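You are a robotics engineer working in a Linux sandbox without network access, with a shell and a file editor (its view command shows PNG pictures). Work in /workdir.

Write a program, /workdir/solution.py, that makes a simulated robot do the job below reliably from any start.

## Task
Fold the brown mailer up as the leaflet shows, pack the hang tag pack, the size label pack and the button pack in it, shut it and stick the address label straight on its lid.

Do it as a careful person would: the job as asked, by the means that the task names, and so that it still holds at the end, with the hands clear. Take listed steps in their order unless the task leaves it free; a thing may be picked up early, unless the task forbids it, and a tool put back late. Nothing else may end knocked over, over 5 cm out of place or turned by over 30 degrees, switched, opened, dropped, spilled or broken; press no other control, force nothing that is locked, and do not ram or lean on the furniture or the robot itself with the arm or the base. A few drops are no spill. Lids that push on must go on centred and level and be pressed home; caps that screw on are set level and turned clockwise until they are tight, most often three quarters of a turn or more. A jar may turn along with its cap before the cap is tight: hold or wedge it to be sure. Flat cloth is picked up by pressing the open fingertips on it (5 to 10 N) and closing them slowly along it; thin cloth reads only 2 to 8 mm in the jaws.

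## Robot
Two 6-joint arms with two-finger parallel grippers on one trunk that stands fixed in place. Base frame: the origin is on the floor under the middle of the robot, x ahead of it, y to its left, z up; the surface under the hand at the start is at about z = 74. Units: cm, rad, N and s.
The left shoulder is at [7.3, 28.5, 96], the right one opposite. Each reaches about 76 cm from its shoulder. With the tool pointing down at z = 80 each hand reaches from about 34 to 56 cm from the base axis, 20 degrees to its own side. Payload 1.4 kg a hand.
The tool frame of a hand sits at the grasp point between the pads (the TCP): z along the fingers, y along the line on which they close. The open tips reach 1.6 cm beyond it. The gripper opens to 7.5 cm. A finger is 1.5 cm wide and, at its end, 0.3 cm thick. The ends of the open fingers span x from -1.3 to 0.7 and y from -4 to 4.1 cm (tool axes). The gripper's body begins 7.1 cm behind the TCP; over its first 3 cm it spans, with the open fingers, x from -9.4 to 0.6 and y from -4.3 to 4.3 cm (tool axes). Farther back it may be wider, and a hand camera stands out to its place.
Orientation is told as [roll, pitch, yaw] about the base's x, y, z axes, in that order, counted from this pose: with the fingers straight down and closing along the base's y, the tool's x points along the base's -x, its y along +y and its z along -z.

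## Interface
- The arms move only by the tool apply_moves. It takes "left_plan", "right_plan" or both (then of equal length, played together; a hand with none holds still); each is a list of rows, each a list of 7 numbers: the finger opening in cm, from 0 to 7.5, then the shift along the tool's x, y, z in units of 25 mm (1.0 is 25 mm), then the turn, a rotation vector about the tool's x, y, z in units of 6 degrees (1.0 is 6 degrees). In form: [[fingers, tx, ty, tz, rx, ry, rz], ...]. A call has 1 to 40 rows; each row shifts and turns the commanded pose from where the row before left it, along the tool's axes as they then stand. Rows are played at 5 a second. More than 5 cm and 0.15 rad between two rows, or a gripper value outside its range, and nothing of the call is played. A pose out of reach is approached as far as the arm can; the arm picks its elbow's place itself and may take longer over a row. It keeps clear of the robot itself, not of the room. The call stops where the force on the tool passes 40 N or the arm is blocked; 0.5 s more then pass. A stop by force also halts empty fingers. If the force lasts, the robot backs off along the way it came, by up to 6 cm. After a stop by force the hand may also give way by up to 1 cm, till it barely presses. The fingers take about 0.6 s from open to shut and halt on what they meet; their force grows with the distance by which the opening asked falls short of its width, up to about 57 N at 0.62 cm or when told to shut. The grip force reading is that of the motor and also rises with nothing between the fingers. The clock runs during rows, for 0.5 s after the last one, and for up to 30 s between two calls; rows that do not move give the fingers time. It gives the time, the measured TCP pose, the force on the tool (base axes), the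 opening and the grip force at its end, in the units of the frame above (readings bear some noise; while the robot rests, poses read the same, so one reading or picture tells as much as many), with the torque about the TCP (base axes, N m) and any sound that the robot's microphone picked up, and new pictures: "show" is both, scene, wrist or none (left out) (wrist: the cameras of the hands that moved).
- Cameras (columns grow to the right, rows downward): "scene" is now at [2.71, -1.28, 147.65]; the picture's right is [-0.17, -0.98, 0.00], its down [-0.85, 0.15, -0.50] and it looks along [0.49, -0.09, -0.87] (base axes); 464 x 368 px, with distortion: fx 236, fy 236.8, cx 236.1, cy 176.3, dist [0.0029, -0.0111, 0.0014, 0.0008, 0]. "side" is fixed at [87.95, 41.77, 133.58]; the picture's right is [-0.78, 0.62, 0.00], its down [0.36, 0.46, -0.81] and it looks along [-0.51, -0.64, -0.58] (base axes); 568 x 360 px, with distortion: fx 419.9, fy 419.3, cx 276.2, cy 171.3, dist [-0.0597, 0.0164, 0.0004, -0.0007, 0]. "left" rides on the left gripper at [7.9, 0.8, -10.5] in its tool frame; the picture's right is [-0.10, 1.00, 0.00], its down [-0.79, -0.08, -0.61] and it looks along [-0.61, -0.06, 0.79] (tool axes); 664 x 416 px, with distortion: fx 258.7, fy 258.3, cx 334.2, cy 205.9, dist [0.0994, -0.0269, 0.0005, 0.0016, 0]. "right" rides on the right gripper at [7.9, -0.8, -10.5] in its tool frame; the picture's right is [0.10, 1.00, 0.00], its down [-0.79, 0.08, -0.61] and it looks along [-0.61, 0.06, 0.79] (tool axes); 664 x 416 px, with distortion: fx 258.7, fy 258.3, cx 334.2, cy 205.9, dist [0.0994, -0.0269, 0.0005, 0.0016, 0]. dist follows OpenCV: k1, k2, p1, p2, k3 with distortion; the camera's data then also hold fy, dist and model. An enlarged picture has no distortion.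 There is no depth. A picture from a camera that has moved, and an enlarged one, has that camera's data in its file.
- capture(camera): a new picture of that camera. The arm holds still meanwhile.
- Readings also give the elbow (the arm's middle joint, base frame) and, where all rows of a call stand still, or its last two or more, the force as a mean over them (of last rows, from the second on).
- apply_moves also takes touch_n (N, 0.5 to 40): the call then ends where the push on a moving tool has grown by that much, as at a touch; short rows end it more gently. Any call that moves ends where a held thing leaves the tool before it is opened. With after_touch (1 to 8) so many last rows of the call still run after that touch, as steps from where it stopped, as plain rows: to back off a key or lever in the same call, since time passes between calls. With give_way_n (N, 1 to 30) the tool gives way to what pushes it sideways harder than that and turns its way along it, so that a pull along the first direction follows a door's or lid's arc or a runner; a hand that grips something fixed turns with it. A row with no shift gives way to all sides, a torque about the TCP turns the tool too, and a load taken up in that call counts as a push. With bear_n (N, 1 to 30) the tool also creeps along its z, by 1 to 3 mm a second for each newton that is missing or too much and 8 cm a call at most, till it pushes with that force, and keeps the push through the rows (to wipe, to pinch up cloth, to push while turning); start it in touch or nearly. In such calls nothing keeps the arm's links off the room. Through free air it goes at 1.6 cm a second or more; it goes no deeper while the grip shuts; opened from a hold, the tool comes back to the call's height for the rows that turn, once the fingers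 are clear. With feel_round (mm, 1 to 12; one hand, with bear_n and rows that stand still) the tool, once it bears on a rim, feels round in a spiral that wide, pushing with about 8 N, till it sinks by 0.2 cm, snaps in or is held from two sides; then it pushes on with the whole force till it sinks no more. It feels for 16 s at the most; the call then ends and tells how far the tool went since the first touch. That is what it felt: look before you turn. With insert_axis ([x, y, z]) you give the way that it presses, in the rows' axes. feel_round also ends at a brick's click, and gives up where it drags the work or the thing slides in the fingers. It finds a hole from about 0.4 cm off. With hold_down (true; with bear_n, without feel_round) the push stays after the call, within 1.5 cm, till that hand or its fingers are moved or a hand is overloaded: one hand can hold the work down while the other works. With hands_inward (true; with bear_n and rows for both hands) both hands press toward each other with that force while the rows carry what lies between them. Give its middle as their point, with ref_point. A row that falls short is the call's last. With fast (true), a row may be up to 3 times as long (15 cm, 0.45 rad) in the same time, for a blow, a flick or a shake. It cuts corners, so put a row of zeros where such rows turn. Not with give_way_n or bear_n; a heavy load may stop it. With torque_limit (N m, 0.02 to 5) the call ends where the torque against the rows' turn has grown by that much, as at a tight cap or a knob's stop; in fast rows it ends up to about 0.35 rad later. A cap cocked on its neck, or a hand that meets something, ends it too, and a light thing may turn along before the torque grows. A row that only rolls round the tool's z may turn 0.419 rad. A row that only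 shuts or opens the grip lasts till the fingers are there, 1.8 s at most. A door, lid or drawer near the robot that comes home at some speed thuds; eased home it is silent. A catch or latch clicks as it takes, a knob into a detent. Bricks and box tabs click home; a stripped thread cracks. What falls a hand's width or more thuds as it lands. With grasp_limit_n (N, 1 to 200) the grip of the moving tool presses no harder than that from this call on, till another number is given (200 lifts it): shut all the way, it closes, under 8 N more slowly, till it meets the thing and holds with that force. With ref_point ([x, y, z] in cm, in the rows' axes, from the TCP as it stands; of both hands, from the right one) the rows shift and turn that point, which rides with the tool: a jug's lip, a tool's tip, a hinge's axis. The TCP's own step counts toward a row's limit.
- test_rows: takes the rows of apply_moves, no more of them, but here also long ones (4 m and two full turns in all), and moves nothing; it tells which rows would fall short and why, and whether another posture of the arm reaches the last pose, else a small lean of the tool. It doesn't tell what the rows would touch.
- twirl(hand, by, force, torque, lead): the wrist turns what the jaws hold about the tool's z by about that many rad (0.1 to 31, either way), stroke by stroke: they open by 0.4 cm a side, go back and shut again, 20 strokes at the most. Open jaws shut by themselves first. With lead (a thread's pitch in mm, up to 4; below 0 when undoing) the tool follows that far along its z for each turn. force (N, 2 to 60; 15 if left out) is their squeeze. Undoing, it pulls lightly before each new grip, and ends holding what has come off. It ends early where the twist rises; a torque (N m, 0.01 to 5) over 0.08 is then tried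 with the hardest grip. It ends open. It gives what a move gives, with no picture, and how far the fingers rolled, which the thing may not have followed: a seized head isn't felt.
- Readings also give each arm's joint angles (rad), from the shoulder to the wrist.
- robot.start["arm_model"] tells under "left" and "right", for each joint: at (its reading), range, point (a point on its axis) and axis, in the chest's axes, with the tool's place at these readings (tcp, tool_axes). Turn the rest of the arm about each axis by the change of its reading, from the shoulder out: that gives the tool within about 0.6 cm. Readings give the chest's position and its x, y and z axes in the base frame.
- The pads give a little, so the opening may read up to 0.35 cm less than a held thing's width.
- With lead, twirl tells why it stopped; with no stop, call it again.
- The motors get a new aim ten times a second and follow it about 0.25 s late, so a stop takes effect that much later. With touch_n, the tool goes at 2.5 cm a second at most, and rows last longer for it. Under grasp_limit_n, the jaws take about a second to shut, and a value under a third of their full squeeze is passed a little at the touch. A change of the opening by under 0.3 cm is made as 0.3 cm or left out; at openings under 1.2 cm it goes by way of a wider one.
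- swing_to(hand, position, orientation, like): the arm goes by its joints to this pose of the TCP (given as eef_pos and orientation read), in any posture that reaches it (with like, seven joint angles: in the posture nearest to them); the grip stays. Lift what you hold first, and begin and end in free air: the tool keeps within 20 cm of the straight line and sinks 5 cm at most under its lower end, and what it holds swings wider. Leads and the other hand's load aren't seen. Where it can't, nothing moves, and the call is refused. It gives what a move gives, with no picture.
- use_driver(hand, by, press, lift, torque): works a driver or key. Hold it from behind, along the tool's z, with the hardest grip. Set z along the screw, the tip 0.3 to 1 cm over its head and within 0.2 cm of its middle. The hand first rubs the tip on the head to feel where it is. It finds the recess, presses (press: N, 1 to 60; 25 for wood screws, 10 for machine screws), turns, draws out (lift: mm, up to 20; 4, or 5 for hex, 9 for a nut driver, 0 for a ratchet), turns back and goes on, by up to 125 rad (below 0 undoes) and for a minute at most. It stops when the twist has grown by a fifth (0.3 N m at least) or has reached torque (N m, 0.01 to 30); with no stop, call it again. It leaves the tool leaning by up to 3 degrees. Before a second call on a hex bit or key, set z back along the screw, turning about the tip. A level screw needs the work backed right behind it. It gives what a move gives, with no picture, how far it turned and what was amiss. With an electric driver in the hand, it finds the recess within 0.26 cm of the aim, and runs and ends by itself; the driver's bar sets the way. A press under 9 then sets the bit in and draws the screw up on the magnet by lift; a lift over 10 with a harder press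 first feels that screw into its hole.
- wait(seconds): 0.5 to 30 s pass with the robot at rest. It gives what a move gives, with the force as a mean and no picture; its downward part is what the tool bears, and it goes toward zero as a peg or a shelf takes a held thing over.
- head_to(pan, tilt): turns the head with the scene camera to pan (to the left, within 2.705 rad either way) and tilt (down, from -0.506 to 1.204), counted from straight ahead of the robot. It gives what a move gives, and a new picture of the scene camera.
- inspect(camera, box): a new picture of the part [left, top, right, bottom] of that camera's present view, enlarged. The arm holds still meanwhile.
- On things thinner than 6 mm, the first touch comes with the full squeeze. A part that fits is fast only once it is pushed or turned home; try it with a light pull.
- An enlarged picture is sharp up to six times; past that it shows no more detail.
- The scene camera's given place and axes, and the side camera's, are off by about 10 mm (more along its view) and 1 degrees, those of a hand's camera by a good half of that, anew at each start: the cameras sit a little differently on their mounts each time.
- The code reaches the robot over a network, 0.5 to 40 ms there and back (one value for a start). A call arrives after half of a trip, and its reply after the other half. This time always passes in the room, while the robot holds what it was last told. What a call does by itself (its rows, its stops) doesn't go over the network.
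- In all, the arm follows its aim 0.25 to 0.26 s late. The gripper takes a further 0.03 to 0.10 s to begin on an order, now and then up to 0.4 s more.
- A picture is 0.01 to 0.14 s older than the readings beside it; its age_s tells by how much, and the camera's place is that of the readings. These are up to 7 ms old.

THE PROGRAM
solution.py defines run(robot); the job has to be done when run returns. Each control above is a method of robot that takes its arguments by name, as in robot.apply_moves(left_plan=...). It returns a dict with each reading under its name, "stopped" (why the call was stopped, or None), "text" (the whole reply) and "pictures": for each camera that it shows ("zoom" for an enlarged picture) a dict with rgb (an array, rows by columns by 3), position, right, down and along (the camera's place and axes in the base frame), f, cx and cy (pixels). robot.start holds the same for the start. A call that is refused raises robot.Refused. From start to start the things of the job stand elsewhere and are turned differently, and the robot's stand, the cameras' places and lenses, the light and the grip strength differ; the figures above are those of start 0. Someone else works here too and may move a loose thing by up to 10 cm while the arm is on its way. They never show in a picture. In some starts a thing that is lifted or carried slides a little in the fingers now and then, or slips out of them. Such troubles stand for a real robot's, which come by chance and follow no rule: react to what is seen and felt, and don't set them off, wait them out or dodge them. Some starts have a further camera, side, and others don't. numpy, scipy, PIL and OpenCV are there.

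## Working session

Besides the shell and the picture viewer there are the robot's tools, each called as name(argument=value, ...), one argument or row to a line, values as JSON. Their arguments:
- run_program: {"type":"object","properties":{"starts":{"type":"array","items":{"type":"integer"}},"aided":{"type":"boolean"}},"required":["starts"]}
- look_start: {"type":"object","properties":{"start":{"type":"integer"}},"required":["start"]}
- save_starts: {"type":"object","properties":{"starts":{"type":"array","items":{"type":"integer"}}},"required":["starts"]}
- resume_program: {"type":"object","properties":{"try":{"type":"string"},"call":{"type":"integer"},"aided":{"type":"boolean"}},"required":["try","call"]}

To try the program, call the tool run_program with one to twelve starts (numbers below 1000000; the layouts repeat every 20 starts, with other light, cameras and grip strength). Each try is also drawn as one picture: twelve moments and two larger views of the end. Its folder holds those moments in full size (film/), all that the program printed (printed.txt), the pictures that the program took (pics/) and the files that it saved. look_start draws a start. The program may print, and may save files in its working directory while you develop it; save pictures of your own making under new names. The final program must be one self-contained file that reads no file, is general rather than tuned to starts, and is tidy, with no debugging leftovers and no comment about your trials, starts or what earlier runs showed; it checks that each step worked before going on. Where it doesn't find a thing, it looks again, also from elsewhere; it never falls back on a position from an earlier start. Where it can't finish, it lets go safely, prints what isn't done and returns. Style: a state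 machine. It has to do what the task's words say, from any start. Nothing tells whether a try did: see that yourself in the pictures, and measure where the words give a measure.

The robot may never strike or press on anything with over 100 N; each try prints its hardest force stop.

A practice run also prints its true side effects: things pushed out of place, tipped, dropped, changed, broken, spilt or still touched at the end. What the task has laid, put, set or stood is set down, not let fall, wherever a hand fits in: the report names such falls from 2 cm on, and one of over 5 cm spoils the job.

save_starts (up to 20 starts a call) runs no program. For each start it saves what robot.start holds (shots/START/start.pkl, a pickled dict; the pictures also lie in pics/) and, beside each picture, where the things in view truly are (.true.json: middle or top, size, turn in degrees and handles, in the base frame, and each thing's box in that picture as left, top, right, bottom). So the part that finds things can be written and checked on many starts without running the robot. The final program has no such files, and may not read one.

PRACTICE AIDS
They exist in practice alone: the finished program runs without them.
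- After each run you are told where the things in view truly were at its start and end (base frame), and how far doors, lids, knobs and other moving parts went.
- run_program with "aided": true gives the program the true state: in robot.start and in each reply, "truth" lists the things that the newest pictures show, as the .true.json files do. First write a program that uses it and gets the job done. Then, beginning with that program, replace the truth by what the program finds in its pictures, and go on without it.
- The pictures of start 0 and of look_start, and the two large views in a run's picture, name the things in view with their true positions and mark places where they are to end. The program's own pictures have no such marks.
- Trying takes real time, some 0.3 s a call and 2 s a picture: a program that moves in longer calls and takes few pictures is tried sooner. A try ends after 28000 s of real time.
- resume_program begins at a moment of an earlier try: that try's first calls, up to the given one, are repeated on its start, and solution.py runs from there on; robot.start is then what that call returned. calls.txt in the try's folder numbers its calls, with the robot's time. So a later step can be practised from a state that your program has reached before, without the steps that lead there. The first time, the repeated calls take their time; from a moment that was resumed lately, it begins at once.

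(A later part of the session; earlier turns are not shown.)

```bash
cd /workdir; diff old/p4_fold.py p4_fold.py
```

```text
30c30
<     def lift_off(self, h, up=8):
---
>     def lift_off(self, h, up=8, out=0):
32c32
<         self.move(h, [Stop(p, R), Stop(p + up * UP, R)])
---
>         self.move(h, [Stop(p + shift, R) for shift in (FREE, 1.5 * UP, vec(0, SIDE[h] * out, up))])
50,51c50,52
<         """Slides the box that a hand holds back to its place."""
<         stop, (*shift, turn) = self.holding[h], np.clip(self.off_hold(), (-3, -3, -12), (3, 3, 12))
---
>         """Slides the box that a hand holds back to its place; by an ear it cannot be turned."""
>         most = vec(3, 3, 12 * self.locked(h))
>         stop, (*shift, turn) = self.holding[h], np.clip(self.off_hold(), -most, most)
100,101c101,104
<                 (c, s), inward = cos_sin(lean), np.interp(lean, [15, 35], [5, 3]) if flat else 2
<                 stops.append(stand(lean, base * c + np.sqrt(max(1, length ** 2 - (base * s + height) ** 2)), press - inward * out, asked=asked))
---
>                 c, s = cos_sin(lean)
>                 inward, downward = (np.interp(lean, [17, 40], x) for x in ([5, 2.5], [18, 12])) if flat else (2, 13)
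>                 span = base * c + np.sqrt(max(1, length ** 2 - (base * s + height) ** 2))
>                 stops.append(stand(lean, span, -downward * UP - inward * out, asked=asked))
138c141
<         self.move(h, [stand(lean, g, press) for g in np.linspace(hands.width(h), 7.5, 4)[[1, 2, 3, 3]]], options=dict(grasp_limit_n=200))
---
>         self.move(h, [stand(lean, g, -12 * UP) for g in np.linspace(hands.width(h), 7.5, 4)[[1, 2, 3, 3]]], options=dict(grasp_limit_n=200))
210d212
<         steep = max(top + rest, 55 - start)
214c216
<             (Q, t), R = self.frame(h + " inner", folds), leftward(-s * (90 - outer - inner)) @ ahead(15) @ down(180)
---
>             (Q, t), R = self.frame(h + " inner", folds), leftward(-s * (90 - outer - inner)) @ ahead(forward) @ down(180)
217a220,228
>         def approach():
>             stop, R = pinching(start, top + rest), pinching(start, steep).R
>             return [Stop(stop.p + (stop.R - R) @ CORNER - back * R[:, 2], R, 4) for back in (5, 0)]
> 
>         things, rooms = cKDTree(np.vstack([self.feeder_points(), self.pack_points()])), {}
>         for steep, forward in product((max(top + rest, 55 - start), max(top + rest, 63 - start)), (15, 21, 27, 33)):
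>             rooms[steep, forward] = min(0.4, self.room_at(h, approach() + [pinching(90, 25, load=1), pinching(46, 36, 3, 7)], things))
>         steep, forward = max(rooms, key=rooms.get)
>         above, astride = approach()
219,221c230
<         stop, R = pinching(start, top + rest), pinching(start, steep).R
<         astride = Stop(stop.p + (stop.R - R) @ CORNER, R, 4)
<         self.travel(h, Stop(astride.p - 5 * R[:, 2], R, 4))
---
>         self.travel(h, above)
252,256c261,263
<         right = None
<         if self.folds["back"] < 36:
<             right = take_ear("right")
<             self.move("right", [right(a, press=1.5) for a in np.linspace(self.folds["back"], 46, 7)])
<             self.folds["back"] = 46
---
>         right = take_ear("right")
>         self.move("right", [right(a, press=1.5) for a in np.linspace(self.folds["back"], 46, 7)])
>         self.folds["back"] = 46
258,264c265,270
<         if right:
<             self.centre, self.yaw = vec(*self.work_place()[:2] - (1, 0), TABLE), 0.0
<             hands.move(step=1, turn=3, left=[left(46, press=1)] * 2, right=[right(46, press=1)] * 2)
<             self.move("right", right(46, 0))
<             hands.rest("right", 3, rows=1)
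<             self.move("right", right(46, 3, 8))
<             self.travel("right", PARKED["right"])
---
>         self.centre, self.yaw = vec(*self.work_place()[:2] - (1, 0), TABLE), 0.0
>         hands.move(step=1, turn=3, left=[left(46, press=1)] * 2, right=[right(46, press=1)] * 2)
>         self.move("right", right(46, 0))
>         hands.rest("right", 3, rows=1)
>         self.move("right", right(46, 3, 8))
>         self.travel("right", PARKED["right"])
268c274
<         self.move("left", [left(a, press=2) for a in np.linspace(self.folds["back"], 86, 7)] + [held, self.holding["left"]])
---
>         self.move("left", [left(a, press=2) for a in np.linspace(46, 86, 7)] + [held, self.holding["left"]])
270a277,284
>     def let_back_down(self):
>         """Lowers the held back wall to where it rests before letting go, since springing back it would tip the mailer over."""
>         (p, R), (Q0, t0) = self.hands.pose("left"), self.frame("back", {})
>         frames = [self.frame("back", {"back": a}) for a in np.linspace(self.folds["back"], 40, 8)]
>         self.move("left", [self.at(Q @ Q0.T @ (self.local(p) - t0) + t, Q @ Q0.T @ yawed(-self.yaw) @ R, 0, FREE, -2 * UP) for Q, t in frames])
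>         self.folds["back"] = 43
>         self.let_go("left")
> 
283a298
>             g = min(g, np.interp(outer - outer0, [0, 30], [1.6, 7.5]))
297c312,316
<         home = self.seat_tabs(h)
---
>         try:
>             home = self.seat_tabs(h)
>         except Trouble:
>             home = hands.clicks >= 2
>             self.move(OTHER[h], self.holding[OTHER[h]])
316c335
<         for light, most, firm in ((8, 7.5, 30), (4, 7.5, 28), (3, 10.5, 33)):
---
>         for light, most, firm, least in ((4, 7.5, 27, 6), (4, 7.5, 29, 0), (8, 7.5, 30, 0), (3, 10.5, 31, 0)):
320c339
<             for roll in [most, *np.arange(most, -1, -1.5), 0, 3, 0]:
---
>             for roll in [most, *np.arange(most, least - 1, -1.5), least]:
323c342
<                 force += min(0.7 * (firm - felt), 6, 45 - force)
---
>                 force += min(0.7 * (firm - felt), 6, firm + 1 - force)
401c420
<         self.lift_off("left")
---
>         self.lift_off("left", 4, 4)
427a447
>             self.move("right", [pressing(lid, 0) for lid in np.arange(lid0 - 12, lid0 + 8, 3).clip(None, 92)])
438c458
<         self.lift_off("left")
---
>         self.lift_off("left", 4, 4)
444c464,468
<         return u > -6.5 and z < 5.5
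---
>         return u > -6.5 and z < 5.5 or self.folds["lid"] > 80 and self.folds["tuck"] > 75
> 
>     def lid_gap(self):
>         """By how many degrees the lid rises towards the front."""
>         return 180 - self.folds["back"] - self.folds["lid"]
458c482
<         self.lift_off("left")
---
>         self.lift_off("left", 4, 4)
```

```bash
cd /workdir; for n in 161 162; do echo "== $n"; awk '/hold_back_up/{f=1} f' runs/130_start$n/log.txt | grep -v "held thing left" | cut -c1-330 | head -34; done
```

```text
== 161
- 544 hold_back_up
  LOOK 565 t=872 [37.9 -3.7] -3  | pred back=86 | front=80 back=87 tuck=-3 lfe=84 lbe=82 lo=36 li=36 rfe=84 rbe=83 ro=39 ri=43 | share 0.73
- 565 roll_wall right
   seat right False calls 46 4/12 4/5 4/7 20/20 25/23 27/28 27/27 27/28 4/13 4/5 4/4 20/21 26/26 28/30 27/28 28/28 28/31 27/29 27/28 28/29 8/15 8/10 8/8 20/19 26/24 30/29 31/29 31/31 30/31 30/29 30/31 29/30 3/11 3/6 3/3 20/21 26/25 30/32 29/30 30/30 31/31 31/32 30/31 30/31 30/32 29/31
  LOOK 624 t=950 [39.2 -2.7] -3  | pred ro=52 rt=36 ri=75 | front=80 back=89 tuck=-3 lfe=84 lbe=85 lo=29 li=36 rfe=85 rbe=88 ro=39 ri=67 | share 0.70
- 624 shift_hold left
  LOOK 628 t=956 [37.4 -5.1] -2  | pred  | front=80 back=89 tuck=-4 lfe=84 lbe=81 lo=27 li=36 rfe=87 rbe=88 ro=39 ri=66 | share 0.72
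- 628 roll_wall right
   seat right False calls 46 4/11 4/6 4/5 20/18 26/22 28/24 28/26 28/28 4/13 4/7 4/5 20/17 26/23 30/27 30/28 30/28 30/29 30/29 30/26 30/26 8/12 8/9 8/6 20/11 26/10 31/24 31/27 31/30 31/30 31/32 30/26 31/29 3/13 3/5 3/5 20/16 26/25 30/27 32/31 32/32 31/31 31/32 30/31 30/31 30/31 30/32
  LOOK 687 t=1037 [34.2 -0.6] -29  | pred ro=52 rt=36 ri=75 | front=80 back=87 lid=-12 tuck=-11 lfe=83 lbe=109 lo=17 li=36 rfe=85 rbe=88 ro=24 ri=101 rw=-6 | share 0.47 0.72 WRONG lbe=88/109
PRINT While locking the side walls: the left hand does not reach [44.1  2.2 79.6]
- 687 recover
  LOOK 691 t=1047 [34.2 -0.7] -29  | pred base=0 front=82 back=87 lid=-10 | front=80 back=87 lid=-12 tuck=-11 lfe=83 lbe=109 lo=17 li=36 rfe=92 rbe=88 ro=23 rt=24 ri=79 rw=-6 | share 0.74 WRONG lbe=91/109
PRINT While locking the side walls: the left hand does not reach [44.1  2.1 79.7]
- 691 recover
  LOOK 695 t=1055 [34.2 -0.7] -29  | pred base=0 front=82 back=87 lid=-11 | front=80 back=87 lid=-12 tuck=-11 lfe=83 lbe=109 lo=17 li=36 rfe=92 rbe=88 ro=23 rt=24 ri=79 rw=-6 | share 0.75 WRONG lbe=94/109
PRINT While locking the side walls: the left hand does not reach [44.1  2.1 79.7]
- 695 recover
  LOOK 699 t=1063 [34.2 -0.7] -29  | pred base=0 front=82 back=87 lid=-11 | front=80 back=87 lid=-12 tuck=-11 lfe=83 lbe=109 lo=17 li=36 rfe=92 rbe=88 ro=23 rt=24 ri=79 rw=-6 | share 0.75 WRONG lbe=98/109
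- 699 shift_hold left
  LOOK 703 t=1073 [35.7 -2.1] -40  | pred  | front=80 back=86 lid=-12 tuck=-10 lfe=83 lbe=118 lo=17 li=36 rfe=90 rbe=88 ro=22 rt=24 ri=79 rw=-6 | share 0.72 WRONG lbe=99/118
- 703 shift_hold left
  LOOK 707 t=1078 [37.4 -3.1] -44  | pred  | front=80 back=85 lid=-12 tuck=-9 lfe=83 lbe=122 lo=17 li=36 rfe=86 rbe=88 ro=22 rt=24 ri=79 rw=-6 | share 0.72 WRONG lbe=100/122
- 707 roll_wall right
   SHORT 710 play<move right hand row 2 (row 2: the arm would meet the robot's body; short by 0.9 cm and 0.0 rad) of 6
   SHORT 711 play<move right hand row 1 (row 1: the arm would meet the robot's body; short by 2.7 cm and 0.0 rad) of 4
PRINT While locking the side walls: the right hand is held back
- 711 recover
  LOOK 720 t=1095 [37.5 -3.1] -44  | pred base=0 front=82 back=85 lid=-11 | front=80 back=85 lid=-12 tuck=-9 lfe=83 lbe=122 lo=17 li=36 rfe=84 rbe=88 ro=22 rt=24 ri=79 rw=-6 | share 0.69 WRONG lbe=101/122
- 720 roll_wall right
   SHORT 723 play<move right hand row 2 (row 2: the arm would meet the robot's body; short by 0.9 cm and 0.0 rad) of 6
   SHORT 724 play<move right hand row 1 (row 1: the arm would meet the robot's body; short by 2.7 cm and 0.0 rad) of 4
PRINT While locking the side walls: the right hand is held back
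- 724 recover
== 162
- 453 hold_back_up
  LOOK 474 t=720 [39.1 -4.6] -4  | pred back=86 | front=76 back=86 lfe=83 lbe=82 lo=39 li=48 rfe=84 rbe=84 ro=41 ri=34 | share 0.79
- 474 roll_wall right
   SOUND 496 heard: click, click
   seat right True calls 17 4/7 4/6 4/5 20/12 26/27 26/28 26/28 25/27 4/11 4/7 4/8 20/24 24/26 26/27
  LOOK 504 t=764 [39.7 -4.4] -4  | pred ro=90 rt=85 ri=95 | front=88 back=87 lfe=83 lbe=83 lo=39 li=48 rfe=90 rbe=90 ro=90 rt=82 ri=90 | share 0.77 WRONG ri=98/90
- 507 pinch_wall right
  LOOK 517 t=781 [39.6 -4.4] -4  | pred back=87 | front=88 back=87 lfe=83 lbe=83 lo=38 lt=-3 li=52 rfe=90 rbe=90 ro=90 rt=90 ri=91 | share 0.79 WRONG ri=98/91 rt=82/90
- 517 roll_wall left
   SHORT 527 play<move left hand row 1 (row 1: the arm would meet the other arm; short by 2.5 cm and 0.07 rad) of 5
   seat left None calls 4 4/4 4/2 4/3
  LOOK 536 t=808 [40.4 -5.2] -6  | pred lo=52 lt=36 li=75 | front=90 back=90 lfe=83 lbe=86 lo=51 lt=28 li=70 rfe=90 rbe=90 ro=90 rt=90 ri=91 | share 0.75 WRONG ri=98/91 rt=82/90
- 536 roll_wall left
   SHORT 546 play<move left hand row 2 (row 2: the arm would meet the other arm; short by 0.6 cm and 0.017 rad) of 6
   SHORT 547 play<move left hand row 1 (row 1: the arm would meet the other arm; short by 2.8 cm and 0.07 rad) of 4
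   seat left None calls 5 4/8 4/6 4/4
  LOOK 555 t=835 [40.4 -5.4] -6  | pred lo=52 lt=36 li=75 | front=90 back=84 lid=-3 lfe=84 lbe=79 lo=32 lt=25 li=74 rfe=90 rbe=90 ro=90 rt=90 ri=91 | share 0.75 WRONG ri=98/91 rt=82/90
- 555 roll_wall left
   SHORT 596 play<move left hand row 1 (row 1: the arm would meet the other arm; short by 0.3 cm and 0.07 rad) of 3
   SHORT 597 play<move left hand row 1 (row 1: the arm would meet the other arm; short by 0.3 cm and 0.07 rad) of 2
   SHORT 598 play<move left hand row 1 (row 1: the arm would meet the other arm; short by 0.3 cm and 0.07 rad) of 1
   seat left False calls 48 4/6 4/2 4/4 20/20 25/27 26/27 26/28 25/28 4/11 4/4 4/4 20/20 26/27 27/28 28/31 27/30 27/30 25/29 26/29 26/29 8/14 8/8 8/7 20/20 26/27 28/31 27/31 27/30 27/31 26/29 27/30 27/30 3/9 3/3 3/2 20/19 26/27 29/31 29/33 28/31 28/32 27/31 27/31 27/31 27/30 28/32
  LOOK 616 t=914 [40.3 -5.2] -6  | pred lo=52 lt=36 li=75 | front=91 back=86 lid=-3 lfe=81 lbe=84 lo=13 lt=36 li=61 rfe=90 rbe=90 ro=90 rt=90 ri=91 | share 0.77 WRONG ri=98/91 rt=82/90
- 616 roll_wall left
   STOP 627 stopped in row 2 (left hand): the force on the tool passed its limit at 40 N (the readings are from after the stop); the commanded pose is now the measured one
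   seat left None calls 5 4/4 4/2 4/2 20/17
  LOOK 635 t=941 [40.4 -5.1] -6  | pred lo=52 lt=36 li=75 | front=91 back=86 lid=-3 lfe=81 lbe=84 lo=14 lt=36 li=50 lw=-2 rfe=90 rbe=90 ro=90 rt=90 ri=91 | share 0.75 WRONG ri=98/91 rt=82/90
- 635 roll_wall left
   SHORT 677 play<move left hand row 1 (row 1: the arm would meet the other arm; short by 2.2 cm and 0.052 rad) of 6
   seat left None calls 36 4/3 4/2 4/2 20/18 26/27 26/29 24/27 24/27 4/7 4/4 4/3 20/18 26/23 30/28 30/31 28/29 28/29 28/31 27/24 30/31 8/15 8/10 8/7 20/19 26/26 29/28 30/32 29/31 28/30 28/31 27/30 27/30 3/9 3/4 3/3
  LOOK 685 t=1007 [40.2 -5. ] -5  | pred lo=52 lt=36 li=75 | front=90 back=87 lid=-3 lfe=76 lbe=84 lo=6 lt=35 li=56 lw=-2 rfe=90 rbe=90 ro=90 rt=90 ri=91 | share 0.75 WRONG ri=98/91 rt=82/90
- 685 roll_wall left
   seat left False calls 46 4/3 4/3 4/4 20/19 26/26 26/27 26/27 26/28 4/8 4/4 4/3 20/20 26/25 29/30 28/30 27/30 27/29 27/30 26/29 27/30 8/14 8/7 8/7 20/21 26/27 28/28 30/32 28/31 28/29 28/30 28/30 28/30 3/8 3/3 3/3 20/19 26/27 28/31 29/32 28/30 28/32 27/32 27/31 27/32 27/31 27/30
  LOOK 744 t=1085 [40.1 -5. ] -5  | pred lo=52 lt=36 li=75 | front=91 back=87 lid=-3 lfe=81 lbe=84 lo=10 lt=36 li=52 lw=-2 rfe=90 rbe=90 ro=90 rt=90 ri=91 | share 0.78 WRONG ri=98/91 rt=82/90
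```

```bash
cd /workdir; ls runs/130_start162 | head -80 | tr '\n' ' '; sed -n 517,537p runs/130_start162/calls.txt | cut -c1-260; ls runs/130_start162/film runs/130_start162/pics | head -30; cat off.py
```

```text
calls.txt ck.txt d0106_look.pkl d0122_look.pkl d0135_look.pkl d0148_look.pkl d0161_look.pkl d0174_look.pkl d0187_look.pkl d0200_look.pkl d0213_look.pkl d0225_look.pkl d0237_look.pkl d0250_look.pkl d0263_look.pkl d0275_look.pkl d0287_look.pkl d0300_look.pkl d0313_look.pkl d0326_look.pkl d0348_look.pkl d0374_look.pkl d0394_look.pkl d0413_look.pkl d0433_look.pkl d0453_look.pkl d0474_look.pkl d0504_look.pkl d0517_look.pkl d0536_look.pkl d0555_look.pkl d0616_look.pkl d0635_look.pkl d0685_look.pkl d0744_look.pkl film film.png log.txt pics printed.txt solution.py 517 781.4 s apply_moves
518 784.3 s apply_moves
519 785.1 s swing_to
520 786.8 s apply_moves
521 789.0 s apply_moves
522 791.1 s apply_moves
523 792.6 s apply_moves
524 794.0 s apply_moves
525 795.1 s apply_moves
526 796.2 s apply_moves
527 797.0 s apply_moves
528 797.7 s apply_moves
529 799.6 s apply_moves
530 800.5 s apply_moves
531 803.3 s apply_moves
532 805.4 s apply_moves
533 806.1 s swing_to
534 807.2 s head_to
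535 807.2 s inspect
536 808.0 s apply_moves
537 811.4 s apply_moves
runs/130_start162/film:
00_0s.png
01_64s.png
02_140s.png
03_245s.png
04_354s.png
05_461s.png
06_533s.png
07_719s.png
08_781s.png
09_879s.png
10_1006s.png
11_1093s.png

runs/130_start162/pics:
000_left.json
000_left.png
000_right.json
000_right.png
000_scene.json
000_scene.png
000_side.json
000_side.png
005_scene.json
005_scene.png
006_zoom.json
006_zoom.png
007_scene.json
007_scene.png
008_zoom.json
import pickle,glob,sys,time,json
for f in ('p1_core','p2_see','p2b_track','p3_bench','p4_fold','p5_job'): exec(compile(open(f'/workdir/{f}.py').read(),f+'.py','exec'))
np.set_printoptions(precision=2,suppress=True,linewidth=200)
def start(n): return pickle.load(open(f'/workdir/shots/{n}/start.pkl','rb'))
def unview(d):
    v=View(dict(rgb=cv2.imdecode(d['png'],1),position=d['p'],right=d['R'][:,0],down=d['R'][:,1],along=d['R'][:,2],f=d['focal'][0],fy=d['focal'][1],cx=d['middle'][0],cy=d['middle'][1],dist=d['lens']),d['white']); return v
def load(f):
    d=pickle.load(open(f,'rb')); d['views']=[unview(v) for v in d['views']]; d['file']=f; return d
def gauged(g,p,yaw):
    t0,c0,dy=g; return c0+yawed(dy)@(vec(*p)-t0),wrap(yaw+90+dy)
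def montage(ims,cols,W,out='/workdir/v/m.png',aspect=.66):
    L=[]
    for i in ims:
        H=int(W*aspect); k=min(W/i.shape[1],H/i.shape[0]); i=cv2.resize(i,None,fx=k,fy=k,interpolation=cv2.INTER_AREA if k<1 else cv2.INTER_CUBIC)
        o=np.zeros((H,W,3),np.uint8); o[:i.shape[0],:i.shape[1]]=i[:H,:W]; L.append(o)
    L+=[L[0]*0]*(-len(L)%cols); cv2.imwrite(out,np.vstack([np.hstack(L[r:r+cols]) for r in range(0,len(L),cols)])[...,::-1])
import zlib,base64
def ckpt(run,call=None):
    L=[l.split() for l in open(sorted(glob.glob(f'/workdir/runs/{run}*'))[-1]+'/ck.txt')]
    l=[x for x in L if call is None or int(x[0])<=call][-1]; return pickle.loads(zlib.decompress(base64.b64decode(l[2])))
class FakeRobot:
    class Refused(Exception): pass
    def reply(s):
        H=s.job.hands; r=dict(H.last); r.update(text='click click',stopped=None)
        for h in SIDE:
            p,R=H.arm[h].chain(H.want[h])[:2]
            r[h+'_eef_pos']=p; r[h+'_orientation']=Rotation.from_matrix(R@down(180).T).as_euler('xyz'); r[h+'_joint angles']=np.insert(H.want[h],2,0); r[h+'_grip_width']=H.opening[h]
        return r
    def apply_moves(s,**k): return s.reply()
    def swing_to(s,**k): return s.reply()
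def job_at(run,call=None,cls=None):
    d=ckpt(run,call); s=object.__new__(cls or Job); s.__dict__.update(d['job']); s.robot=FakeRobot(); s.robot.job=s; s.state=State[s.state]; s.n=d['n']
    s.held={h:(n,Stop(*x)) for h,(n,x) in s.held.items()}; s.holding={h:Stop(*x) for h,x in s.holding.items()}
    s.hands=object.__new__(Hands); s.hands.__dict__.update(d['hands']); s.hands.robot=s.robot; s.hands.arm={}
    for h in SIDE: a=s.hands.arm[h]=object.__new__(Arm); a.__dict__.update(d['arm'][h])
    return s
```

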